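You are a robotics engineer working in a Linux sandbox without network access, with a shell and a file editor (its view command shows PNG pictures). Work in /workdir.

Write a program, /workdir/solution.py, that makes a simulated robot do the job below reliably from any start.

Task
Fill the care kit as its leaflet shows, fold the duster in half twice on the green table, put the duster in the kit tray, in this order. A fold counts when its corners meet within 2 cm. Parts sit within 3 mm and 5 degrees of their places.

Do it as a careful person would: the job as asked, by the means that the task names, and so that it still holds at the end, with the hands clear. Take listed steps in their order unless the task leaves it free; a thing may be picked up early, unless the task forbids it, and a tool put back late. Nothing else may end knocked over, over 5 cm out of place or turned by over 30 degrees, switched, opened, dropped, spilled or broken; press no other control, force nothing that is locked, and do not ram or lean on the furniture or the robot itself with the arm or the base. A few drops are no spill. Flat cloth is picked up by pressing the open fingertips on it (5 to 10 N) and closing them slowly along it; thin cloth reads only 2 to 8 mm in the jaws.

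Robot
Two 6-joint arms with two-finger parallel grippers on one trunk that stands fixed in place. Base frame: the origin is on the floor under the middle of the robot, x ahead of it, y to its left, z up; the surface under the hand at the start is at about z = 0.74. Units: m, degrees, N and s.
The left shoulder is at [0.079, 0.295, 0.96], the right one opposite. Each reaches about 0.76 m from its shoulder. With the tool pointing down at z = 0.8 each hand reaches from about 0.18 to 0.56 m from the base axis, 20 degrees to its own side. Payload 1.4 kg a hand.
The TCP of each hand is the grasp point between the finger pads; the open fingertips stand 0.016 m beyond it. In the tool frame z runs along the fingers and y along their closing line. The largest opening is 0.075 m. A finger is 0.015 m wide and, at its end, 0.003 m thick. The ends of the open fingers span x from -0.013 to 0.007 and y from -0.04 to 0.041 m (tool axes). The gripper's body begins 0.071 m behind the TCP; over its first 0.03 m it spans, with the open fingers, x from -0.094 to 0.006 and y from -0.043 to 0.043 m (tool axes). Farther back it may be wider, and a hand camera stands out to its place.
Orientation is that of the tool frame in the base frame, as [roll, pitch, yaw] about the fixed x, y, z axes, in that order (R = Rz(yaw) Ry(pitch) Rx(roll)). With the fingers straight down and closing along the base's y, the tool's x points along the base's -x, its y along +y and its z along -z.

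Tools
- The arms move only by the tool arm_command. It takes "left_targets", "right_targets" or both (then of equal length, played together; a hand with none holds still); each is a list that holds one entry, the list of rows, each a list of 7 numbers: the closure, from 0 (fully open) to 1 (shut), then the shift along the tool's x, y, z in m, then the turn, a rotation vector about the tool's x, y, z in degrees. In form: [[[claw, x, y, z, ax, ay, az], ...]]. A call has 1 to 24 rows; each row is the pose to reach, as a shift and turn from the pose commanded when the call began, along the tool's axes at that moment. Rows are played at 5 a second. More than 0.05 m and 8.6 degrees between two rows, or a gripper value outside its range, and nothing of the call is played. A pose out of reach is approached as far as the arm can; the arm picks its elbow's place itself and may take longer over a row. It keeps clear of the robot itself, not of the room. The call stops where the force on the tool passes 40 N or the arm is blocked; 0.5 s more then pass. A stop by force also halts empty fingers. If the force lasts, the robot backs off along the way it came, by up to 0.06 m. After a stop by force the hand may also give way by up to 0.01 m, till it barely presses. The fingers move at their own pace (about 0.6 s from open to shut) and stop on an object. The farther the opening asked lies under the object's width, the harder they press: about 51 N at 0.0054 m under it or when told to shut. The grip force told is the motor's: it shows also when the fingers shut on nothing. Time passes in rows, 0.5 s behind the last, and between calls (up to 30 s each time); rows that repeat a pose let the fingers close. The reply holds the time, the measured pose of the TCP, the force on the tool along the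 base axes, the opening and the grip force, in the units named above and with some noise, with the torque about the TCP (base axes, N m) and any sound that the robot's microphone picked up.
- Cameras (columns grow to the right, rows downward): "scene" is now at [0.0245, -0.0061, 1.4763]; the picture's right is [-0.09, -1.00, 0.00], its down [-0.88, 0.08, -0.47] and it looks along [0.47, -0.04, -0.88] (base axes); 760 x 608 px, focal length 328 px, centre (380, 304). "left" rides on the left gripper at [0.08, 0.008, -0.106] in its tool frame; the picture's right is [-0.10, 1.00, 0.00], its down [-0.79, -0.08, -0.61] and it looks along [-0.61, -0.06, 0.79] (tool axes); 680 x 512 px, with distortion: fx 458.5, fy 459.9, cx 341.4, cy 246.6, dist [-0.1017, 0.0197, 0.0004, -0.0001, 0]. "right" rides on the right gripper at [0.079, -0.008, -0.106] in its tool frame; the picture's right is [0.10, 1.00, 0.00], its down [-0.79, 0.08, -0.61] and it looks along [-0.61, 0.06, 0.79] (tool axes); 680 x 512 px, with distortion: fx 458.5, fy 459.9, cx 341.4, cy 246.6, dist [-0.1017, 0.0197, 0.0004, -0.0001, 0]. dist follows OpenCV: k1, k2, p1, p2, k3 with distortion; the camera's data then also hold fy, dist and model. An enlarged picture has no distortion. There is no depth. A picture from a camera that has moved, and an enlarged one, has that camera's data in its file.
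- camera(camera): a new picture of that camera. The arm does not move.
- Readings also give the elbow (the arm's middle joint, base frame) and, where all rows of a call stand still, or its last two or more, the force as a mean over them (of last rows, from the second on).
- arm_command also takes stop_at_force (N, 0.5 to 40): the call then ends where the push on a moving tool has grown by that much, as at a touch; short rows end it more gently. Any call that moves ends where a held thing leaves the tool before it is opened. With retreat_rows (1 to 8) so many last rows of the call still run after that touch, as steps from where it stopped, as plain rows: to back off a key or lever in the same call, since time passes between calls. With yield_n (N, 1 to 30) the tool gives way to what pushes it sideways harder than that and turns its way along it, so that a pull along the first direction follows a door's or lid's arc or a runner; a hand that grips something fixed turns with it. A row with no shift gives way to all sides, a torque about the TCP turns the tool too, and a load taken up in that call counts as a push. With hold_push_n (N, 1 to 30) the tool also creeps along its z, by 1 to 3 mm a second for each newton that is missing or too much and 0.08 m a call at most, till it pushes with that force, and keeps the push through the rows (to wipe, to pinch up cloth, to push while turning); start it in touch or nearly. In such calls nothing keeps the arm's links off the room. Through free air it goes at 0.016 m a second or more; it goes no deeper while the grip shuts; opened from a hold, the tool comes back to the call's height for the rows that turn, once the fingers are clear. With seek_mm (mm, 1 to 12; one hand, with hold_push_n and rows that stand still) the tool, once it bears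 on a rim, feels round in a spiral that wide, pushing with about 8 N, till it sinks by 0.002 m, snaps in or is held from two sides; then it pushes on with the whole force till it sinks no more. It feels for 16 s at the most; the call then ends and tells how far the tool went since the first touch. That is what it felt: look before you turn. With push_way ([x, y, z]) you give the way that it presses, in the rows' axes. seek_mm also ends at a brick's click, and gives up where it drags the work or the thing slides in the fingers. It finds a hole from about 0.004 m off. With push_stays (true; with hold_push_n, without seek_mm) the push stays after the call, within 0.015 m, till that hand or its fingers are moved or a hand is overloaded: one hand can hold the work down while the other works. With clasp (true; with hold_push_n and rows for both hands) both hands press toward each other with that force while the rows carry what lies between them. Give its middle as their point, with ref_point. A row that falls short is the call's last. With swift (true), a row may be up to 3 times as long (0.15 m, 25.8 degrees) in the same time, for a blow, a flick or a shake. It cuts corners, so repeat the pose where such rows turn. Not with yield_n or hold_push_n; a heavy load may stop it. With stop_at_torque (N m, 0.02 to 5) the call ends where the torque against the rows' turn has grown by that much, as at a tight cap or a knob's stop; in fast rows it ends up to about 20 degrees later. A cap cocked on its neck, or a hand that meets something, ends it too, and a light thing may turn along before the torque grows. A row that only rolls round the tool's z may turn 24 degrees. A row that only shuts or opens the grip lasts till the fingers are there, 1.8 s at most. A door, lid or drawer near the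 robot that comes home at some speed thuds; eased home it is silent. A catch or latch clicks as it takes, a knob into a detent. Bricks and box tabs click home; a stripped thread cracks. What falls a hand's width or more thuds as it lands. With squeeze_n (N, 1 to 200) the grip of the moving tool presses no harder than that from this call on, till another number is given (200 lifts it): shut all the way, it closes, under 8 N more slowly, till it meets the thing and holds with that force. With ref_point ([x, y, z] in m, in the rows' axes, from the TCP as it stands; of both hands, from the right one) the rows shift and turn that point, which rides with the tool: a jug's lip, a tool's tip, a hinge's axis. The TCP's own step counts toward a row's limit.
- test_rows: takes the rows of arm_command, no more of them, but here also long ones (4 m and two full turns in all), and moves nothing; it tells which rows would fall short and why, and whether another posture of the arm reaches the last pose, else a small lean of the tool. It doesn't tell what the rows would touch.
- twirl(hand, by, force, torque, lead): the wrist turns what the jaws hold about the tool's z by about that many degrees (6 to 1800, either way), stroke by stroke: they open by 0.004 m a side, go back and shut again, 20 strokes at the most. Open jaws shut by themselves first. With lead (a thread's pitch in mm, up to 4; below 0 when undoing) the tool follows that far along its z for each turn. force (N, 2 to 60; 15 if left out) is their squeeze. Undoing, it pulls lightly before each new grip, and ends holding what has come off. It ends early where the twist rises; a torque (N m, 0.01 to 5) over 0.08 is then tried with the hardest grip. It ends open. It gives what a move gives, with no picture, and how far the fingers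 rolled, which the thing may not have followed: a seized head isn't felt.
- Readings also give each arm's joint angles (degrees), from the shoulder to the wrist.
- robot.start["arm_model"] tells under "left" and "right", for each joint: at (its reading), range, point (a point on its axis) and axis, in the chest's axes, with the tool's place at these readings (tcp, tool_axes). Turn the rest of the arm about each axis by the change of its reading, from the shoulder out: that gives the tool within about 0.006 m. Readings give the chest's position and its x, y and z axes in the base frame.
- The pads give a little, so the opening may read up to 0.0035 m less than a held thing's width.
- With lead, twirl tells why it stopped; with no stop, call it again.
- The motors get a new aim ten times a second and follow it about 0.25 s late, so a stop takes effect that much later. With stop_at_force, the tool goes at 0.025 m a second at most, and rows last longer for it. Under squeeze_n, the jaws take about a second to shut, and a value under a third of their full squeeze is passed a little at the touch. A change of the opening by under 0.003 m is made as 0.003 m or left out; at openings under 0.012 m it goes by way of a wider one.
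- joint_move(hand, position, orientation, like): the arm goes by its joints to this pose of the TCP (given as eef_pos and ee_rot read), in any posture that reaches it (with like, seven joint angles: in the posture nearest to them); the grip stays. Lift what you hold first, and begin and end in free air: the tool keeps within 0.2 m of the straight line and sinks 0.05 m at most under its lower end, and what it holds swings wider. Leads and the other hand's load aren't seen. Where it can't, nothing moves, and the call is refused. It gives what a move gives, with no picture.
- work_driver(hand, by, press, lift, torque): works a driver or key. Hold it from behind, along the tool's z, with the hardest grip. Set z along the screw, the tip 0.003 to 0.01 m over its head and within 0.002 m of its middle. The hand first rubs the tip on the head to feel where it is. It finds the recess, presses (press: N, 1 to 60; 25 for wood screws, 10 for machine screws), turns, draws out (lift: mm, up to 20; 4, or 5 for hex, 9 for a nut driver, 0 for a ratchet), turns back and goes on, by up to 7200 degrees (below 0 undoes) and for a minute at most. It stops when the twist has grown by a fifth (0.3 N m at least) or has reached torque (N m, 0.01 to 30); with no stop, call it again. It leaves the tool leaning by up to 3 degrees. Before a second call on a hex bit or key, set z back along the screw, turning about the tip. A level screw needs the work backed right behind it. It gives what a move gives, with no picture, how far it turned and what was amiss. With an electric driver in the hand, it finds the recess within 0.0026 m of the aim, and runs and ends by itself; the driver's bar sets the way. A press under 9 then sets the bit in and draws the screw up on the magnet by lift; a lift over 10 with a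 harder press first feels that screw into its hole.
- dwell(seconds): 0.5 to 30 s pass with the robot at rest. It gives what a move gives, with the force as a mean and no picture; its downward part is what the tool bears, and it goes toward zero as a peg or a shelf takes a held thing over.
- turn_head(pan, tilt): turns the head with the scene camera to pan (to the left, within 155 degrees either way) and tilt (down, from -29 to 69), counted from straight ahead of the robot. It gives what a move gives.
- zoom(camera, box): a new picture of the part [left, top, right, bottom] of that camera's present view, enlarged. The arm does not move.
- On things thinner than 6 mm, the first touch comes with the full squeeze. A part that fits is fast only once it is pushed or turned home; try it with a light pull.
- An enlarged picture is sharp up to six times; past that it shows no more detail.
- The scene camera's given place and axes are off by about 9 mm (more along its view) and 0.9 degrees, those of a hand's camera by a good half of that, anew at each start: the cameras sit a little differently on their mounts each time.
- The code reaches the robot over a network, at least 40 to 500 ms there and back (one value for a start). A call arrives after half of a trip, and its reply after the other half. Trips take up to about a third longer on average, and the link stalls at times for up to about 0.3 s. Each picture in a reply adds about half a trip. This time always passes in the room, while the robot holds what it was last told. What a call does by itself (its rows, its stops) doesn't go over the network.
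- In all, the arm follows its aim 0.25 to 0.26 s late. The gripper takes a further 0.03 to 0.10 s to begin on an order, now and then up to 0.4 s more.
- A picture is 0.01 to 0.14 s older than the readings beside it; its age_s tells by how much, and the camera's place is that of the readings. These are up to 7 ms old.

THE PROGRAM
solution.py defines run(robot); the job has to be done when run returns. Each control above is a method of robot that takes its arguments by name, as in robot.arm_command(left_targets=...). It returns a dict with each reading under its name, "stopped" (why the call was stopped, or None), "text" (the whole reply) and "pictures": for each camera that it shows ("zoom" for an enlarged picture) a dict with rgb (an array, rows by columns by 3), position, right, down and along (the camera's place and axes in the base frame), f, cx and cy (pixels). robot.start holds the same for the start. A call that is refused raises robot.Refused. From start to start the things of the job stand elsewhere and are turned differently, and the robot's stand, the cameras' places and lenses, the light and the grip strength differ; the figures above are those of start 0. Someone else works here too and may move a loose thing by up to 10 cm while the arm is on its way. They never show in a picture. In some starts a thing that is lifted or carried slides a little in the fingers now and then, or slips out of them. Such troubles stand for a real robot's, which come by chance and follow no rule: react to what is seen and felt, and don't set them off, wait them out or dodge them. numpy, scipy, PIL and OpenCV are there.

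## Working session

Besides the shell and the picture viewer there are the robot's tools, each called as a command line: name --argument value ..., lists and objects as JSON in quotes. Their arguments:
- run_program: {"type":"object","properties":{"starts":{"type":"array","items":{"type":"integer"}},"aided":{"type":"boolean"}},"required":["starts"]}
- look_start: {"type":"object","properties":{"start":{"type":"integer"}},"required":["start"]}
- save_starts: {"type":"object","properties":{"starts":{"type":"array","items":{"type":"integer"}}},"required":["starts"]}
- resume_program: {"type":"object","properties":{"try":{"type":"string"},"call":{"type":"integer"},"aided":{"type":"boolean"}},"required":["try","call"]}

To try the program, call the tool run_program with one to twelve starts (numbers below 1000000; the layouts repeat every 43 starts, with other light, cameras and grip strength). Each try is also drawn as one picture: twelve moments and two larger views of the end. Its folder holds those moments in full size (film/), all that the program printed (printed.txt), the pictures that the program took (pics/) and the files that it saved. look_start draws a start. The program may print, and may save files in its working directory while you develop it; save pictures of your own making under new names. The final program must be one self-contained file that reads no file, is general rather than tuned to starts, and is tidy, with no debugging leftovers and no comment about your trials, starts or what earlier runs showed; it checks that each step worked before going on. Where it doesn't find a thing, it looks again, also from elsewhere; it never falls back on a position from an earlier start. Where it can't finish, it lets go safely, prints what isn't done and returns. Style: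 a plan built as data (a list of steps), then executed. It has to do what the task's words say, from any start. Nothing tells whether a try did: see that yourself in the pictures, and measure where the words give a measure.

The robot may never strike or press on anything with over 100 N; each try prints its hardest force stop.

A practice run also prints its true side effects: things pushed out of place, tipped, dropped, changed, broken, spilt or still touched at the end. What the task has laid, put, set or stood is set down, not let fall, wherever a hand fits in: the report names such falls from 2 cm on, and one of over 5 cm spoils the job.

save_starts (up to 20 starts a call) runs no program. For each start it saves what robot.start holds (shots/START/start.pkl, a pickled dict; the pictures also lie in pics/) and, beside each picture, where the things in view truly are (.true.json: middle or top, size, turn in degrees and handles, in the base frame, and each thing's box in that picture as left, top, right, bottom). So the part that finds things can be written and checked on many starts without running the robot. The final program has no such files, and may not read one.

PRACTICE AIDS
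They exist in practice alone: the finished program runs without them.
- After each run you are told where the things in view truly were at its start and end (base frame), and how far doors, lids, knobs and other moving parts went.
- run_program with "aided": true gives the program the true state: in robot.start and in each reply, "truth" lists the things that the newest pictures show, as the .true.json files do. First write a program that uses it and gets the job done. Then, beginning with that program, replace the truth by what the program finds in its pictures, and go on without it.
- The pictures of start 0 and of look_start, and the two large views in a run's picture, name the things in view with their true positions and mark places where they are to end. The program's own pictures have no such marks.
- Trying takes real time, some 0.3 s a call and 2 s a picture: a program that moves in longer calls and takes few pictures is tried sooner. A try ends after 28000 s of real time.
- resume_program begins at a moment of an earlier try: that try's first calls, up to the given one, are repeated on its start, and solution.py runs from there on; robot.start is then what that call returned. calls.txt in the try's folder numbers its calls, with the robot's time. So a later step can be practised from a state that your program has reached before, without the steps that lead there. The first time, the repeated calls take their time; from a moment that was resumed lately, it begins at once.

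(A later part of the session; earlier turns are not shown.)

```bash
cd /workdir; ls; ls runs | tail -8; ls runs/030_0* | head -50; cat dev/xf.py; cat dev/xe.py; cat dev/x17.py
```

```text
__pycache__
dev
lg.sh
mk.sh
pics
q.sh
runs
shots
solution.py
src
start0
summ.py
v.sh
028_start8
029_start8
030_start0
030_start20
030_start26
030_start28
030_start30
030_start8
def scoop(c,a,E,u,theta=52,w=.03,reach=.02,floor=TABLE_Z,gap=.0,peek=True,rise=.004):
    c.grip([a],w); th=np.radians(theta)
    P=placing(CLAMP,at_height(E+u*(reach+w/2*np.cos(th)),floor+gap+(w/2+.0035)*np.sin(th)),scoop_axes(u*-a.side,theta*-a.side)); out=P.shifted(-u*(reach+.012))
    if norm(a.pose.at-P.at)>.12: c.travel(a,out.shifted(UP*.035),height=.84)
    c.move({a:[out.shifted(UP*.035),out.shifted(UP*.003)]},step=.02); c.settle({a:out},tries=2)
    c.move({a:[P,P]},step=.006); print(' in',mm(a.pose.at-P.at),c.stopped); peek and c.from_hand(a,(130,60,550,376))
    Q=P.shifted(UP*rise); c.play({a:[(a.aim(P.toward(Q,min(1,2*k))),w*(1-k)) for k in np.linspace(0,1,8)[1:]]+[(a.aim(Q),0)]*2},limp=True); print(' scooped',a.width,mm(a.pose.at-Q.at)); return a.pose
def rise_off(c,a,u): c.move({a:[a.pose.shifted(UP*.012),a.pose.shifted(UP*.05-u*.02)]},step=.008,limp=True)
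def fold4(c,theta=52,stroke=.024,tilt=20,force=12,reach=.02,z=.008,drag=.06,L=.165,lean=16,w0=.075,ia=.022,ic=.028,left='scoop',pull=.01,off=0.,top_z=.175,w=.03,dzr=.01,rl=.012):
    C=cloth(c,'turned'); M,u,t0,t1=strip_frame(c,np.array([0,1.,0])); n=np.cross(UP,u); R,Lf=c.right,c.left; h=bearing(u); M=M-n*off
    got=arch(c,{R:tip_pose(M+u*(t0+ia),h,lean)},{R:(w0,w0-stroke)},force); rise_off(c,R,u)
    D=cloth(c,'arched'); print(' gath',mm([[abs((D[i]-C[i])@n) for i in(0,1)],[abs((D[i]-C[i])@n) for i in(3,2)]]))
    P=scoop(c,R,got[R]-u*ia,u,theta,w,reach)
    if left=='pinch': arch(c,{Lf:tip_pose(M+u*(t1-ic),h+180,lean)},{Lf:(.037,0)},force)
    else: PL=scoop(c,Lf,M+u*t1,-u,theta,.04,rl)
    D=cloth(c,'scooped',M,.18)
    tips={R:P.outward(CLAMP),Lf:Lf.pose.outward(TIP) if left=='pinch' else PL.outward(CLAMP)}; half=norm(flat(tips[R]-tips[Lf]))/2; M=at_height((tips[R]+tips[Lf])/2,TABLE_Z); print(' half',mm(half))
    way=np.array([-1.,0,0]); end=np.array([max(.30,c.table[0]-.308+.04),M[1],TABLE_Z+z]); top=end-way*(L+drag)+UP*(top_z-z)
    track=[(M+UP*.03,h,0),((M+UP*top_z)*.7+top*.3,h,tilt*.5),(top,90,tilt*.7),((top+end-way*.02)/2-UP*drag*.2,90,tilt*.8),(end-way*.02+UP*.006,90,tilt),(end,90,tilt)]
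    W=[];I=[]
    for i,(m,hh,t) in enumerate(track):
        d=dirv(hh)*(half+pull*(1 if i else .5)); up=UP*(dzr if i<4 else .003); th=theta if i<4 else 42
        for t in np.arange(t,50,3):
            T=turned(np.cross(UP,dirv(hh+90))*np.radians(t))
            Q={R:placing(CLAMP,m-d+up,T@scoop_axes(unit(d),th)),Lf:placing(TIP,m+d,T@attitude(hh+180,lean)) if left=='pinch' else placing(CLAMP,m+d+up,T@scoop_axes(unit(d),-th))}
            if min(a.leeway(p) for a,p in Q.items())>.012: break
        W.append(Q); I.append((round(t),[round(room(c,a,p)*1e3) for a,p in Q.items()]))
    print(' plan',I)
    follow(c,W[:2],step=.02); c.call('dwell',seconds=.5); cloth(c,'f2 up',M+UP*.08,.18); follow(c,W[2:3],step=.02); follow(c,W[3:4],step=.012); cloth(c,'f2 half',M,.18)
    follow(c,W[4:],step=.012); C=cloth(c,'f2 laid',end-way*.08,.16); print(' laid SPREAD',spread(C),mm((C-C.mean(0))[:,:2]))
    unscoop(c,R,u,Lf if left=='pinch' else None); left=='pinch' or unscoop(c,Lf,-u)
    clear(c,c.arms); C=cloth(c,'fold2',end-way*.08,.14); print('SPREAD',spread(C),mm((C-C.mean(0))[:,:2])); return C
def stage1(robot):
    s=layout(robot); c=setup(robot); facing1(c,tilt=30,sign=-1,inset=.025,lean=16,pull=.004,drag=.04,x=.175); spin3(c); return c,[0,8,30,26,20,28].index(s)
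CLAMP=np.array([-.003,0,.016])
def spin3(c,offset=15,r=.10,force=3,stretch=.002,rows=22,dy=.05):
    M,u,K=rect(c); u=u*np.sign(u[1]); h=bearing(u); G=np.array([c.table[0]-.308+.185,max(0.,c.table[1]+dy),TABLE_Z])
    def at(k): return {a:M+(G-M)*np.clip(2*k-1,0,1)+a.side*dirv(h*(1-k)+offset)*(r+stretch*k) for a in c.arms}
    def path(k):
        P={}
        for a,p in at(k).items():
            head=.45*a.heading_to(p)-.55*90*a.side
            P[a]=next((q for q in (tip_pose(p,head,l) for l in range(22,50)) if a.reaches(q,.02)),tip_pose(p,head,50))
        return P
    P=path(0); c.grip(c.arms,0)
    for a,p in P.items(): c.travel(a,p.shifted(UP*.03),height=.84)
    c.move({a:[p.shifted(UP*.006)] for a,p in P.items()},step=.01); pw=np.mean([a.reading.axes.T@-UP for a in P],0).tolist()
    c.grip(list(P),0,7,hold_push_n=force,push_way=pw); dz={a:(a.pose.outward(TIP)-P[a].outward(TIP))[2] for a in P}
    W=[path(k) for k in np.linspace(0,1,rows+1)[1:]]; W+=W[-1:]*2
    c.play({a:[(a.aim(w[a].shifted(UP*dz[a])),0) for w in W] for a in P},limp=True,hold_push_n=force,push_way=pw)
    c.move({a:[a.pose.shifted(UP*.04)] for a in P},step=.01); clear(c,list(P))
    C=cloth(c,'turned'); print('GAPS',mm(C[0]-C[3])[:2],mm(C[1]-C[2])[:2],'angle',round(bearing(C[0]+C[3]-C[1]-C[2])),'len',mm(norm(C[1]-C[0]))); return C,np.array([0,1.,0])
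def scoop_axes(u,theta): return turned(np.cross(u,UP)*np.radians(theta))@attitude(bearing(u)-90,0)
def arch(c,poses,widths,force=9,slow=2):
    arms=list(poses)
    for a,p in poses.items(): c.grip([a],widths[a][0]); c.travel(a,p.shifted(-p.axes[:,2]*.04),height=.84)
    low={a:p.shifted(UP*.009) for a,p in poses.items()}
    c.move({a:[p] for a,p in low.items()},step=.01); c.settle(low)
    way=np.mean([a.reading.axes.T@-UP for a in poses],0).tolist(); off=lambda:[mm(a.pose.outward(TIP)-p.outward(TIP)) for a,p in poses.items()]
    c.play({a:[(a.reading,a.opening)]*6 for a in arms},hold_push_n=force,push_way=way); A=off()
    n=int(min(w0-w1 for w0,w1 in widths.values())/.0032)
    c.play({a:[(a.reading,x) for x in np.repeat(np.linspace(*widths[a],n+1)[1:],slow).tolist()+[widths[a][1]]] for a in arms},limp=True,hold_push_n=force,push_way=way)
    print(' pressed',A,'ridge',off(),[a.width for a in arms]); return {a:a.pose.outward(TIP) for a in arms}
def scoop(c,a,E,u,theta=42,w=.05,depth=.022,floor=TABLE_Z):
    c.move({a:[a.pose.shifted(UP*.012),a.pose.shifted(UP*.05-u*.02)]},step=.008,limp=True); c.grip([a],w)
    P=placing(CLAMP,at_height(E+u*depth,floor+.0015+(w/2+.0035)*np.sin(np.radians(theta))),scoop_axes(u,theta)); out=P.shifted(-u*.028)
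    c.move({a:[out.shifted(UP*.035),out.shifted(UP*.003)]},step=.02); c.settle({a:out},tries=2); cloth(c,'mouth',E,.12); c.from_hand(a)
    c.move({a:[P]},step=.006); c.settle({a:P},tries=1); print(' in',mm(a.pose.at-P.at),c.stopped); c.from_hand(a)
    c.grip([a],0,8,limp=True); c.grip([a],0,2,limp=True); print(' scooped',a.width,mm(a.pose.at-P.at)); c.from_hand(a); return P
def fold3(c,C,way,theta=42,stroke=.028,tilt=20,force=9,depth=.022,z=.008,drag=.012,L=.165,lean=18,w0=.075):
    M,u,t0,t1=strip_frame(c,way); n=np.cross(UP,u); R,Lf=c.right,c.left; h=bearing(u)
    print(' truth mid off',mm([((C[0]+C[1])/2-M)@n,((C[2]+C[3])/2-M)@n]))
    got=arch(c,{R:tip_pose(M+u*(t0+.016),h,lean+8),Lf:tip_pose(M+u*(t1-.025),h+180,lean+8)},{R:(w0,w0-stroke),Lf:(.037,0)},force)
    D=cloth(c,'arched'); print(' gath',mm([[abs((D[i]-C[i])@n) for i in(0,1)],[abs((D[i]-C[i])@n) for i in(3,2)]]))
    E=got[R]-u*.016; P=scoop(c,R,E,u,theta,depth=depth); D=cloth(c,'scooped')
    tips={R:P.outward(CLAMP),Lf:Lf.pose.outward(TIP)}; half=norm(flat(tips[R]-tips[Lf]))/2; M=at_height((tips[R]+tips[Lf])/2,TABLE_Z)
    way=np.array([-1.,0,0]); end=np.array([max(.42,c.table[0]-.308+.11)-.08,M[1],TABLE_Z+z]); top=end-way*(L+drag)+UP*(.175-z)
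    track=[(M+UP*.025,h,0),((M+UP*.175)*.7+top*.3,h,tilt*.5),(top,90,tilt*.7),((top+end-way*drag)/2,90,tilt*.8),(end-way*drag+UP*drag*.3,90,tilt),(end,90,tilt)]
    W=[];I=[]
    for i,(m,hh,t) in enumerate(track):
        d=dirv(hh)
        for t in np.arange(t,50,3):
            T=turned(np.cross(UP,dirv(hh+90))*np.radians(t))
            Q={R:placing(CLAMP,m-d*half+UP*(.01 if i<4 else .003),T@scoop_axes(d,theta)),Lf:placing(TIP,m+d*half,T@attitude(hh+180,lean+8))}
            if min(a.leeway(p) for a,p in Q.items())>.012: break
        W.append(Q); I.append((round(t),[round(room(c,a,p)*1e3) for a,p in Q.items()]))
    print(' plan',I)
    follow(c,W[:3],step=.02); print(' up',[a.width for a in c.arms],c.stopped,(cloth(c,'f2 up')[:,2]*1e3-740).round())
    follow(c,W[3:],step=.012); C=cloth(c,'f2 laid',end-way*.08,.16); print(' laid SPREAD',spread(C),mm((C-C.mean(0))[:,:2]))
    unscoop(c,R,u,Lf); clear(c,c.arms); C=cloth(c,'fold2',end-way*.08,.14); print('SPREAD',spread(C),mm((C-C.mean(0))[:,:2])); return C
def unscoop(c,a,u,other=None,w=.014):
    cl=a.pose.axes[:,1]*np.sign(a.pose.axes[2,1]); P=a.pose.shifted(cl*w*.35)
    c.play({a:[(a.aim(a.pose.toward(P,k)),w*k) for k in(.33,.66,1,1)]},limp=True)
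    c.move({a:[P.shifted(-u*d+UP*e) for d,e in((.02,.004),(.04,.012),(.05,.04))]},step=.006,limp=True)
    if other: let_go(c,[other],np.array([-1.,0,0]),.016)
def carry3(c,frac=.5,theta=42,stroke=.028,force=11,depth=.022,H=.13):
    a=c.right; c.survey_duster(); K=duster_corners(c.rim); e=unit(flat(K[2]-K[1])); u=np.cross(UP,e); h=bearing(u)
    E=at_height(K[1]+(K[2]-K[1])*frac,TABLE_Z); t0,t1=ends(c.rim,E+u*.08,u); E=E+u*(.08+t0); mid=at_height(K.mean(0),TABLE_Z); C=cloth(c,'before',mid,.14)
    got=arch(c,{a:tip_pose(E+u*.02,h,20)},{a:(.075,.075-stroke)},force); D=cloth(c,'arched4',mid,.14); print(' gath4',mm((D-C)@e))
    E=got[a]-u*.02; P=scoop(c,a,E,u,theta,depth=depth); report(c,'scooped4',mid,.14)
    tray=np.array([c.table[0]-.146,c.table[1]-.266,.745]); here=P.outward(CLAMP); Y=np.array([0,1.,0]); end=tray+[(frac-.5)*.16,-.08+depth,.012]; A=scoop_axes(Y,theta)
    def pose(p):
        return next((q for q in (placing(CLAMP,p,turned([0,-np.radians(t),0])@A) for t in range(0,45,3)) if a.reaches(q,.012)),placing(CLAMP,p,A))
    over=at_height(end+Y*.15,.745+H+.03)
    W=[pose(p) for p in (at_height(here+Y*.03,.80),at_height(here+Y*.07,over[2]),over,at_height(end+Y*.13,.745+.135),at_height(end+Y*.07,.745+.075),end+Y*.012+UP*.004,end)]
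    print(' room',[round(a.leeway(p)*1e3) for p in W]); c.move({a:W[:3]},step=.012,limp=True); report(c,'hang',tray+Y*.05,.2); c.move({a:W[3:]},step=.008,limp=True); report(c,'laid',tray,.16)
    unscoop(c,a,Y); c.park(a); C=report(c,'END',tray,.16); print(' intray',mm(C.mean(0)-tray))
def experiment(robot):
    c,i=stage1(robot)
    J=[dict(),dict(stroke=.018,pull=.016),dict(stroke=.03,theta=55,reach=.025),dict(left='pinch',stroke=.03),dict(drag=.10,top_z=.15,stroke=.027,reach=.025),dict(left='pinch',pull=.016,reach=.028)][i]; print('VAR',J)
    fold4(c,**J); dump(c,'fold2')ls: cannot access 'runs/030_0*': No such file or directory
```

```bash
cd /workdir; cat dev/xd.py
```

```text
TIP=np.array([.005,0,.016])
def dirv(b): return about_z(b)[:,0]
def spread(C): return mm(max(norm(p-q) for p in C for q in C))
def ends(rim,M,u,band=.022):
    d=rim[0]-M; near=abs(d@np.cross(UP,u))<band; t=d@u
    return t[near&(t<0)].max(),t[near&(t>0)].min()
def tip_pose(at,heading,lean,way=UP,tilt=0):
    return placing(TIP,at,turned(np.cross(UP,way)*np.radians(tilt))@attitude(heading,lean))
CAM=box_points((.068,-.028,-.137),(.108,.028,-.097),.02); BODY=box_points((-.094,-.066,-.101),(.006,.066,-.071),.02)
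def room(c,a,p):
    pts=p.outward(np.vstack([CAM,BODY])); return min(a.leeway(p),np.maximum(pts[:,0]-.165,pts[:,2]-.84).min()+.006,pts[:,2].min()-.74)
def fit(c,ats,heads,lean,way=UP,tilt=0,leans=range(-6,37,6),tilts=(0,-12,12,-24,24,-36)):
    best=None
    for cost,l,t in sorted((abs(l-lean)+1.5*abs(t),l,tilt+t) for l in leans for t in tilts if abs(tilt+t)<=40):
        P={a:tip_pose(ats[a],heads[a],l,way,t) for a in ats}; m=min(room(c,a,p) for a,p in P.items())
        if best is None or m>best[0]: best=m,P,(l,t,round(m*1e3))
        if m>.012: break
    return best[1],best[2]
def pinch(c,poses,w=.037,force=6,shut=0,rows=None):
    c.grip(list(poses),w)
    for arm,p in poses.items(): c.travel(arm,p.shifted(-p.axes[:,2]*.04),height=.84)
    low={a:p.shifted(UP*.009) for a,p in poses.items()}
    c.move({a:[p] for a,p in low.items()},step=.01); c.settle(low)
    way=np.mean([a.reading.axes.T@-UP for a in poses],0).tolist()
    c.grip(list(poses),w,6,hold_push_n=force,push_way=way); A=[mm(a.pose.outward(TIP)-p.outward(TIP)) for a,p in poses.items()]
    c.grip(list(poses),shut,rows or int((w-shut)/.0033),hold_push_n=force,push_way=way,limp=True)
    c.grip(list(poses),shut,2,limp=True)
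    print(' pressed',A,'shut',[mm(a.pose.outward(TIP)-p.outward(TIP)) for a,p in poses.items()],'w',[a.width for a in poses])
def follow(c,W,**k):
    return c.move({a:[P[a] for P in W] for a in W[0]},limp=True,**k)
def let_go(c,arms,way,w=.014):
    c.grip(arms,w,3,limp=True)
    c.move({a:[a.drawn_in(a.pose.shifted(-a.pose.axes[:,2]*d+way*e)) for d,e in((.012,.003),(.05,.006))] for a in arms},step=.008)
def clear(c,arms):
    if len(arms)>1:
        d=unit(flat(c.left.pose.at-c.right.pose.at))
        c.move({a:[a.drawn_in(a.pose.shifted(UP*.03+d*a.side*.03+[0,.05*a.side,0]))] for a in arms})
    for a in sorted(arms,key=lambda a:a.pose.at[0]): c.park(a)
def plan1(c,C,phi=20,inset=.035,tilt=0,z=.008,drag=.02):
    mid={c.left:(C[0]+C[3])/2,c.right:(C[1]+C[2])/2}; ey=unit(flat(mid[c.left]-mid[c.right])); M=at_height(C.mean(0),TABLE_Z)
    at={a:at_height(mid[a]-a.side*ey*inset,TABLE_Z) for a in c.arms}; half=norm(at[c.left]-at[c.right])/2
    far=max(c.arms,key=lambda a:a.leeway(tip_pose(at[a],bearing(ey*a.side),0))+.02*a.side); a0=bearing(ey*far.side); phi*=far.side
    way=dirv(phi-90); S=np.array([max(.41,c.table[0]-.308+.155),.11 if far is c.left else max(0,c.table[1]+.04),TABLE_Z])
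    end=S+way*.08+UP*z; top=end-way*(.17+drag)+UP*(.175-z)
    track=[(M,a0,0),(M+UP*.03,a0,0)]+[((M+UP*.175)*(1-k)+top*k,a0+(phi-a0)*j,0) for k,j in((.3,0),(.6,.33),(.85,.66),(1,1))]+[((top+end-way*drag)/2,phi,tilt/2),(end-way*drag+UP*drag*.3,phi,tilt),(end,phi,tilt)]
    W=[];I=[];lean=6
    for i,(m,h,t) in enumerate(track):
        P,info=fit(c,{a:m+dirv(h)*half*(1 if a is far else -1) for a in c.arms},{a:h for a in c.arms},lean,dirv(h-90),t,**({'tilts':(0,)} if i<2 else {})); W.append(P); I.append(info); lean=info[0]
    print('far',far.name,I); return W,way
def fold1(c,**k):
    C=cloth(c,'start'); W,way=plan1(c,C,**k)
    pinch(c,W[0]); follow(c,W[1:6],step=.02); print(' up',[a.width for a in c.arms],c.stopped); cloth(c,'f1 up')
    follow(c,W[6:],step=.012); cloth(c,'f1 laid'); let_go(c,c.arms,way); clear(c,c.arms)
    C=cloth(c,'fold1'); F=np.array([way,np.cross(UP,way)]); print('GAPS',mm(F@(C[0]-C[3])),mm(F@(C[1]-C[2]))); return C,way
def strip_frame(c,way):
    c.survey_duster(); K=duster_corners(c.rim); K=K[np.argsort(K@way)]; op,cl=K[:2].mean(0),K[2:].mean(0)
    M=at_height((op+cl)/2,TABLE_Z); u=unit(flat(cl-op)); t0,t1=ends(c.rim,M,u)
    print('strip',mm([t0,t1,norm(K[0]-K[1]),norm(K[2]-K[3])]),'skew',round(bearing(u)-bearing(way))); return M,u,t0,t1
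def fold2(c,C,way,w=.037,force=6,lean=30,io=.03,ic=.025,tilt=0,z=.01,drag=.02,sign=1,ex=.42,ey=0.,release=True,held=None,L=.17,**k):
    M,u,t0,t1=held or strip_frame(c,way); n=np.cross(UP,u); print(' truth mid off',mm([((C[0]+C[1])/2-M)@n,((C[2]+C[3])/2-M)@n]))
    at={c.right:M+u*(t1-ic),c.left:M+u*(t0+io)}; half=norm(at[c.left]-at[c.right])/2; M=(at[c.left]+at[c.right])/2; a0=bearing(u)
    way=np.array([sign,0,0.]); end=np.array([max(ex,c.table[0]-.308+.11)+.08*sign,ey,TABLE_Z+z]); top=end-way*(L+drag)+UP*(.175-z)
    track=[(M,a0,0),(M+UP*.03,a0,0)]+[((M+UP*.175)*(1-q)+top*q,a0+(-90-a0)*j,0) for q,j in((.3,0),(1,1))]+[((top+end-way*drag)/2,-90,tilt/2),(end-way*drag+UP*drag*.3,-90,tilt),(end,-90,tilt)]
    W=[];I=[]
    for i,(m,h,t) in enumerate(track):
        P,info=fit(c,{a:m-dirv(h)*half*a.side for a in c.arms},{c.left:h,c.right:h+180},lean,dirv(h+90)*sign,t,leans=(lean,),**({'tilts':(0,)} if i<2 else {})); W.append(P); I.append(info[1:])
    print(' plan',I); held or pinch2(c,W[0],w,force,**k); D=cloth(c,'pinched')
    print(' gath',mm([[abs((D[i]-C[i])@n) for i in(0,1)],[abs((D[i]-C[i])@n) for i in(3,2)]]))
    follow(c,W[1:4],step=.02); print(' up',[a.width for a in c.arms],c.stopped,(cloth(c,'f2 up')[:,2]*1e3-740).round())
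    follow(c,W[4:],step=.012); C=cloth(c,'f2 laid'); print(' laid SPREAD',spread(C),mm((C-C.mean(0))[:,:2]))
    if release:
        let_go(c,c.arms,way,.018); clear(c,c.arms); C=cloth(c,'fold2',end-way*.08,.18); print('SPREAD',spread(C),mm((C-C.mean(0))[:,:2]))
    return C,way
def facing1(c,inset=.03,tilt=0,z=.008,drag=.02,lean=12,sign=1,pull=0,x=.41):
    C=cloth(c,'start'); mid={c.left:(C[0]+C[3])/2,c.right:(C[1]+C[2])/2}; ey=unit(flat(mid[c.left]-mid[c.right])); M=at_height(C.mean(0),TABLE_Z)
    half=norm(mid[c.left]-mid[c.right])/2-inset; a0=bearing(-ey); way=np.array([sign,0,0.])
    end=np.array([c.table[0]-.308+min(x,.19)+.08*sign,max(0,c.table[1]+.045),TABLE_Z+z]); top=end-way*(.17+drag)+UP*(.175-z)
    track=[(M,a0,0),(M+UP*.03,a0,0)]+[((M+UP*.175)*(1-k)+top*k,a0+(-90-a0)*j,t) for k,j,t in((.3,0,0),(1,1,12))]+[((top+end-way*.02)/2-UP*drag*.2,-90,tilt*.6),(end-way*.02+UP*.006,-90,tilt),(end,-90,tilt)]
    W=[];I=[]
    for i,(m,h,t) in enumerate(track):
        P,info=fit(c,{a:m-dirv(h)*(half+pull*(i>1))*a.side for a in c.arms},{c.left:h,c.right:h+180},lean,dirv(h+90)*sign,t,leans=(lean,),**({'tilts':(0,)} if i<2 else {})); W.append(P); I.append(info[1:])
    print(' plan',I); pinch(c,W[0]); follow(c,W[1:4],step=.02); C=cloth(c,'f1 up'); print(' hang',mm(C[0]-C[3]),mm(C[1]-C[2]))
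    follow(c,W[4:],step=.012); C=cloth(c,'f1 laid'); print(' laid',mm(C[0]-C[3])[:2],mm(C[1]-C[2])[:2]); let_go(c,c.arms,way); clear(c,c.arms)
    C=cloth(c,'fold1'); print('GAPS',mm(C[0]-C[3])[:2],mm(C[1]-C[2])[:2]); return C,way
def truth_cloth(c,at):
    m=c.head.project(at); T=c.robot.zoom(camera='scene',box=[int(v) for v in np.r_[m-(120,96),m+(120,96)]])['truth']; t=[t for t in T if t['name']=='duster'][0]
    return to_map(c,t['own_corners'])

def spin(c,C,mode,force=3,w=.075,r=.10,rows=18):
    c.survey_duster(); K=duster_corners(c.rim); M=at_height(K.mean(0),TABLE_Z); h=bearing(K[3]+K[2]-K[0]-K[1]); turn=90-h
    if mode=='one':
        a=c.right; c.grip([a],w); P={a:fit(c,{a:M},{a:h},6,tilts=(0,))[0][a]}
        path=lambda k:{a:P[a].turned_about(M,about_z(turn*k))}
    else:
        c.grip(c.arms,w); u=dirv(h+90)
        path=lambda k:{a:tip_pose(M+dirv(h+90+turn*k)*r*a.side,(h-90*a.side)*(1-k)+(-20 if a is c.left else 75)*k,20) for a in c.arms}; P=path(0)
    for a,p in P.items(): c.travel(a,p.shifted(UP*.03),height=.84)
    c.move({a:[p.shifted(UP*.006)] for a,p in P.items()},step=.01); pw=np.mean([a.reading.axes.T@-UP for a in P],0).tolist()
    c.grip(list(P),w,7,hold_push_n=force,push_way=pw); dz={a:(a.pose.outward(TIP)-P[a].outward(TIP))[2] for a in P}
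    c.play({a:[(a.aim(path(k)[a].shifted(UP*dz[a])),w) for k in np.linspace(0,1,rows+1)[1:]] for a in P},hold_push_n=force,push_way=pw)
    print(' spun',c.stopped,mm(list(dz.values())),[mm(a.pose.outward(TIP)-path(1)[a].outward(TIP)) for a in P]); cloth(c,'spun')
    c.move({a:[a.pose.shifted(UP*.04)] for a in P},step=.01); clear(c,list(P))
    C=cloth(c,'turned'); print('GAPS',mm(C[0]-C[3])[:2],mm(C[1]-C[2])[:2],'angle',round(bearing(C[1]+C[2]-C[0]-C[3])),'len',mm(norm(C[1]-C[0]))); return C,np.array([0,-1.,0])
def rect(c):
    c.survey_duster(); K=duster_corners(c.rim)
    if norm(K[0]-K[1])<norm(K[1]-K[2]): K=np.roll(K,1,0)
    return at_height(K.mean(0),TABLE_Z),unit(flat(K[1]+K[2]-K[0]-K[3])),K
def spin1(c,way,force,w=.075):
    a=c.right
    for k in range(3):
        M,u,K=rect(c); n=np.cross(UP,u); way=n*np.sign(n@way); turn=(-90-bearing(way)+180)%360-180
        if abs(turn)<7: break
        goal=np.array([c.table[0]-.308+.185,max(-.02,c.table[1]-.02) if k else M[1],TABLE_Z]); h=bearing(-way)
        c.grip([a],w); P=fit(c,{a:M},{a:h},12,tilts=(0,),leans=(12,18,24))[0][a]; path=lambda k:P.turned_about(M,about_z(turn*k)).shifted((goal-M)*k)
        c.travel(a,P.shifted(UP*.03),height=.84); c.move({a:[P.shifted(UP*.006)]},step=.01); pw=(a.reading.axes.T@-UP).tolist()
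        c.grip([a],w,7,hold_push_n=force,push_way=pw); dz=(a.pose.outward(TIP)-P.outward(TIP))[2]; rows=int(min(24,max(6,abs(turn)/3.8,norm(goal-M)/.005)))
        c.play({a:[(a.aim(path(k).shifted(UP*dz)),w) for k in np.linspace(0,1,rows+1)[1:]]},hold_push_n=force,push_way=pw)
        c.move({a:[a.pose.shifted(UP*.04)]},step=.01); clear(c,[a]); way=about_z(turn)@way
        C=cloth(c,'turned'); F=np.array([unit(C[0]-C[1]),np.cross(UP,unit(C[0]-C[1]))]); print(' spin',force,'gaps',mm(F@(C[0]-C[3])),mm(F@(C[1]-C[2])),'angle',round(bearing(C[1]+C[2]-C[0]-C[3])),'len',mm(norm(C[1]-C[0])))
    return C,way
def unpinch(c,arms,force=4):
    way=np.mean([a.reading.axes.T@-UP for a in arms],0).tolist()
    c.grip(arms,.008,1); c.grip(arms,.008,4,hold_push_n=force,push_way=way); c.grip(arms,.075,12,hold_push_n=force,push_way=way)
    c.move({a:[a.pose.shifted(UP*.025)] for a in arms},step=.01)
def repinch(c,poses,w,force,rows=None):
    c.grip(list(poses),w); low={a:p.shifted(UP*.009) for a,p in poses.items()}
    c.move({a:[p.shifted(UP*.012),p] for a,p in low.items()},step=.01); c.settle(low,tries=2)
    way=np.mean([a.reading.axes.T@-UP for a in poses],0).tolist()
    c.grip(list(poses),w,6,hold_push_n=force,push_way=way)
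    c.grip(list(poses),0,rows or int(w/.0033),hold_push_n=force,push_way=way); c.grip(list(poses),0,2)

def spin2(c,offset=-15,r=.10,force=3,stretch=.002,rows=22):
    M,u,K=rect(c); u=u*np.sign(-u[1]); h=bearing(u); G=np.array([c.table[0]-.308+.185,max(0.,c.table[1]-.04),TABLE_Z])
    def at(k): return {a:M+(G-M)*np.clip(2*k-1,0,1)-a.side*dirv(h*(1-k)+offset)*(r+stretch*k) for a in c.arms}
    def path(k):
        P={}
        for a,p in at(k).items():
            head=.45*a.heading_to(p)-.55*90*a.side
            P[a]=next((q for q in (tip_pose(p,head,l) for l in range(22,50)) if a.reaches(q,.02)),tip_pose(p,head,50))
        return P
    P=path(0); c.grip(c.arms,0)
    print(' spinplan',[[(round(room(c,a,p)*1e3),round(np.degrees(np.arccos(-p.axes[2,2])))) for a,p in path(k).items()] for k in(0,.5,1)])
    for a,p in P.items(): c.travel(a,p.shifted(UP*.03),height=.84)
    c.move({a:[p.shifted(UP*.006)] for a,p in P.items()},step=.01); pw=np.mean([a.reading.axes.T@-UP for a in P],0).tolist()
    c.grip(list(P),0,7,hold_push_n=force,push_way=pw); dz={a:(a.pose.outward(TIP)-P[a].outward(TIP))[2] for a in P}
    W=[path(k) for k in np.linspace(0,1,rows+1)[1:]]; W+=W[-1:]*2
    c.play({a:[(a.aim(w[a].shifted(UP*dz[a])),0) for w in W] for a in P},limp=True,hold_push_n=force,push_way=pw)
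    print(' spun',c.stopped,mm(list(dz.values())),[mm(a.pose.outward(TIP)-W[-1][a].outward(TIP)) for a in P])
    c.move({a:[a.pose.shifted(UP*.04)] for a in P},step=.01); clear(c,list(P))
    C=cloth(c,'turned'); print('GAPS',mm(C[0]-C[3])[:2],mm(C[1]-C[2])[:2],'angle',round(bearing(C[1]+C[2]-C[0]-C[3])),'len',mm(norm(C[1]-C[0]))); return C,np.array([0,-1.,0])
def report(c,tag,at,w=.2):
    C=cloth(c,tag,at,w); print(' ',tag,'SPREAD',spread(C),mm((C-C.mean(0))[:,:2]),'w',c.right.width); return C
def carry(c,mode,regrip):
    a=c.right; tray=np.array([c.table[0]-.146,c.table[1]-.266,.745]); way=np.array([-1.,0,0]); here=a.pose.outward(TIP)
    let_go(c,[c.left],way,.018); c.move({c.left:[c.left.pose.shifted([0,.05,.03])]}); c.park(c.left); C=report(c,'left off',here+[.06,.05,0])
    if regrip:
        P=a.pose; c.grip([a],.025,3,limp=True)
        if regrip>1: c.move({a:[P.shifted(-P.axes[:,2]*d+way*e) for d,e in((.012,.003),(.06,.006))]},step=.008,limp=True)
        c.call('dwell',seconds=1); report(c,'open',here+[.06,.05,0]); c.from_hand(a)
        if regrip>1: c.grip([a],.035); c.move({a:[P.shifted(-P.axes[:,2]*d+way*e) for d,e in((.012,.012),(-.002,.008))]},step=.008)
        c.grip([a],0,6,limp=True); c.grip([a],0,2,limp=True); C=report(c,'regrip',here+[.06,.05,0])
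    here=a.pose.outward(TIP); reach=C.mean(0)-here; L=norm(flat(reach)); print(' reach',mm(reach))
    d=dirv(bearing(reach)); end=tray+[.075,.075,0]-reach*[1,1,0]; end[2]=.745+.012
    if mode=='H':
        g=dirv(30); W=[tip_pose(at_height(here+g*.02,.80),95,25,-g,25),tip_pose(at_height(here+g*L*.5,.88),105,12,-g,20),tip_pose(at_height(here+g*L*.8,.74+L+.025),115,0,-g,20)]
        print(' room',[round(a.leeway(p)*1e3) for p in W]); c.move({a:W},step=.015,limp=True); report(c,'hang',here,.28)
        R=about_z(-90); end=tray+R@(end-tray); g=R@g; corner=tray+[.075,-.075,0]; top=at_height(corner,.77+L+.01); now=a.pose.outward(TIP)
        W=[tip_pose(at_height(now,top[2]),115,0,-dirv(30),20),tip_pose(at_height((now+top)/2-[.04,0,0],top[2]),70,0,-dirv(-15),20),tip_pose(top,30,0,-g,25)]
        print(' room',[round(a.leeway(p)*1e3) for p in W]); c.move({a:W},step=.012,limp=True); c.call('dwell',seconds=1); report(c,'over',tray,.28)
        d=unit(flat(corner-end)); W=[tip_pose(at_height(top,.745+L+.002),30,0,-g,25),tip_pose(at_height(end+d*L*.55,.745+L*.55),25,5,-g,25),tip_pose(end+d*.025+UP*.012,10,15,-g,28),tip_pose(end,5,20,-g,28)]
    elif mode=='L':
        W=[tip_pose(at_height(here+[.01,-.02,0],.79),90,30,way,20),tip_pose(at_height(tray+[.0,.10,0],.80),75,30,way,15),tip_pose(at_height(tray+[.02,-.03,0],.79),70,30,way,15),tip_pose(end+[.035,0,.012],85,25,way,25),tip_pose(end,90,25,way,25)]
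    else:
        W=[tip_pose(at_height(here+[.02,-.01,0],.82),90,25,way,15),tip_pose(at_height(tray+[.03,.12,0],.85),90,20,way,15),tip_pose(at_height(tray+[.04,.02,0],.84),90,20,way,15),tip_pose(end+[.03,.015,.015],90,25,way,25),tip_pose(end,90,25,way,25)]
    print(' room',[round(a.leeway(p)*1e3) for p in W]); c.move({a:W},step=.01,limp=True); report(c,'laid',tray)
    c.grip([a],.02,3,limp=True); c.move({a:[a.pose.shifted(-a.pose.axes[:,2]*k) for k in(.012,.06)]},step=.008,limp=True); c.park(a); C=report(c,'END',tray); print(' intray',mm(C.mean(0)-tray))
def pinch2(c,poses,w=.062,force=9,stroke=.036,rise=.003,slow=1):
    arms=list(poses); c.grip(arms,w)
    for arm,p in poses.items(): c.travel(arm,p.shifted(-p.axes[:,2]*.04),height=.84)
    low={a:p.shifted(UP*.009) for a,p in poses.items()}
    c.move({a:[p] for a,p in low.items()},step=.01); c.settle(low)
    way=np.mean([a.reading.axes.T@-UP for a in poses],0).tolist(); off=lambda:[mm(a.pose.outward(TIP)-p.outward(TIP)) for a,p in poses.items()]
    c.grip(arms,w,6,hold_push_n=force,push_way=way); A=off()
    ws=np.repeat(np.linspace(w,w-stroke,int(stroke/.0032)+1)[1:],slow).tolist(); ws+=ws[-1:]
    c.play({a:[(a.reading,x) for x in ws] for a in arms},limp=True,hold_push_n=force,push_way=way); B=off(); wb=[a.width for a in arms]
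    if c.peek: cloth(c,'ridge'); c.from_hand(c.left)
    up={a:a.pose.shifted(UP*rise) for a in arms}; c.move({a:[p.shifted(UP*.001)] for a,p in up.items()},limp=True); c.settle(up,tries=2)
    c.grip(arms,0,6,limp=True); c.grip(arms,0,2,limp=True)
    print(' pressed',A,'ridge',B,wb,'shut',off(),'w',[a.width for a in poses])
    if c.peek: c.from_hand(c.left)
def hang_lay(c,arms,ats,heads,lean,goal,tilt=30,L=.15,drag=.02,z=.01,floor=.74,clear=.03,tag='lay'):
    """ats: where tips are now; goal: where their middle ends."""
    m0=np.mean(list(ats.values()),0); rel={a:flat(p-m0) for a,p in ats.items()}; X=np.array([1.,0,0]); way=-X; end=at_height(goal,floor+z); top=at_height(end+X*(L+drag),floor+L+clear)
    track=[(m0+X*.01+UP*.03,tilt),(at_height(m0+X*L*.55,.74+L*.6),tilt*.7),(at_height(m0+X*L*.8,top[2]+.005),tilt*.5),((m0+X*L*.8+top)/2*[1,1,0]+UP*(top[2]+.005),tilt*.5),(top,tilt*.5),(at_height(top,floor+L+.005),tilt*.5),((top+end+X*drag)/2-UP*clear/2,tilt*.6),(end+X*drag+UP*drag*.3,tilt),(end,tilt)]
    W=[];I=[]
    for m,t in track:
        P={};J=[]
        for a in arms:
            Q,info=fit(c,{a:m+rel[a]},{a:heads[a]},lean,way,t,leans=range(lean-6*(len(arms)==1),60,6),tilts=(0,12,24)); P.update(Q); J.append(info)
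        W.append(P); I.append(J)
    print(' carry plan',I)
    follow(c,W[:5],step=.015); report(c,tag+' hang',goal,.28); follow(c,W[5:],step=.01); return report(c,tag+' laid',goal)
def carry2(c,mode,regrip,lean):
    tray=np.array([c.table[0]-.146,c.table[1]-.266,.745]); way=np.array([-1.,0,0]); a=c.right; here=a.pose.outward(TIP); arms=c.arms if mode=='two' else [a]
    if mode!='two': let_go(c,[c.left],way,.018); c.move({c.left:[c.left.pose.shifted([0,.05,.03])]}); c.park(c.left); C=report(c,'left off',here+[.06,.05,0])
    if regrip or mode=='slide':
        c.grip(arms,.036 if mode=='slide' else .018,3,limp=True); c.call('dwell',seconds=1); report(c,'open',here+[.06,.05,0]); c.from_hand(a)
        if mode=='slide': c.move({a:[a.pose.shifted([.002,.055,.002])]},step=.006,limp=True); c.from_hand(a)
        c.grip(arms,0,6,limp=True); c.grip(arms,0,2,limp=True); C=report(c,'regrip',here+[.06,.05,0])
    goal=tray+[-.065,{'two':.015,'one':-.02,'slide':0}[mode],0]
    hang_lay(c,arms,{a:a.pose.outward(TIP) for a in arms},{c.left:-90,c.right:90},lean,goal,floor=.745,clear=.045)
    let_go(c,arms,way,.018); clear(c,arms); C=report(c,'END',tray); print(' intray',mm(C.mean(0)-tray))
```

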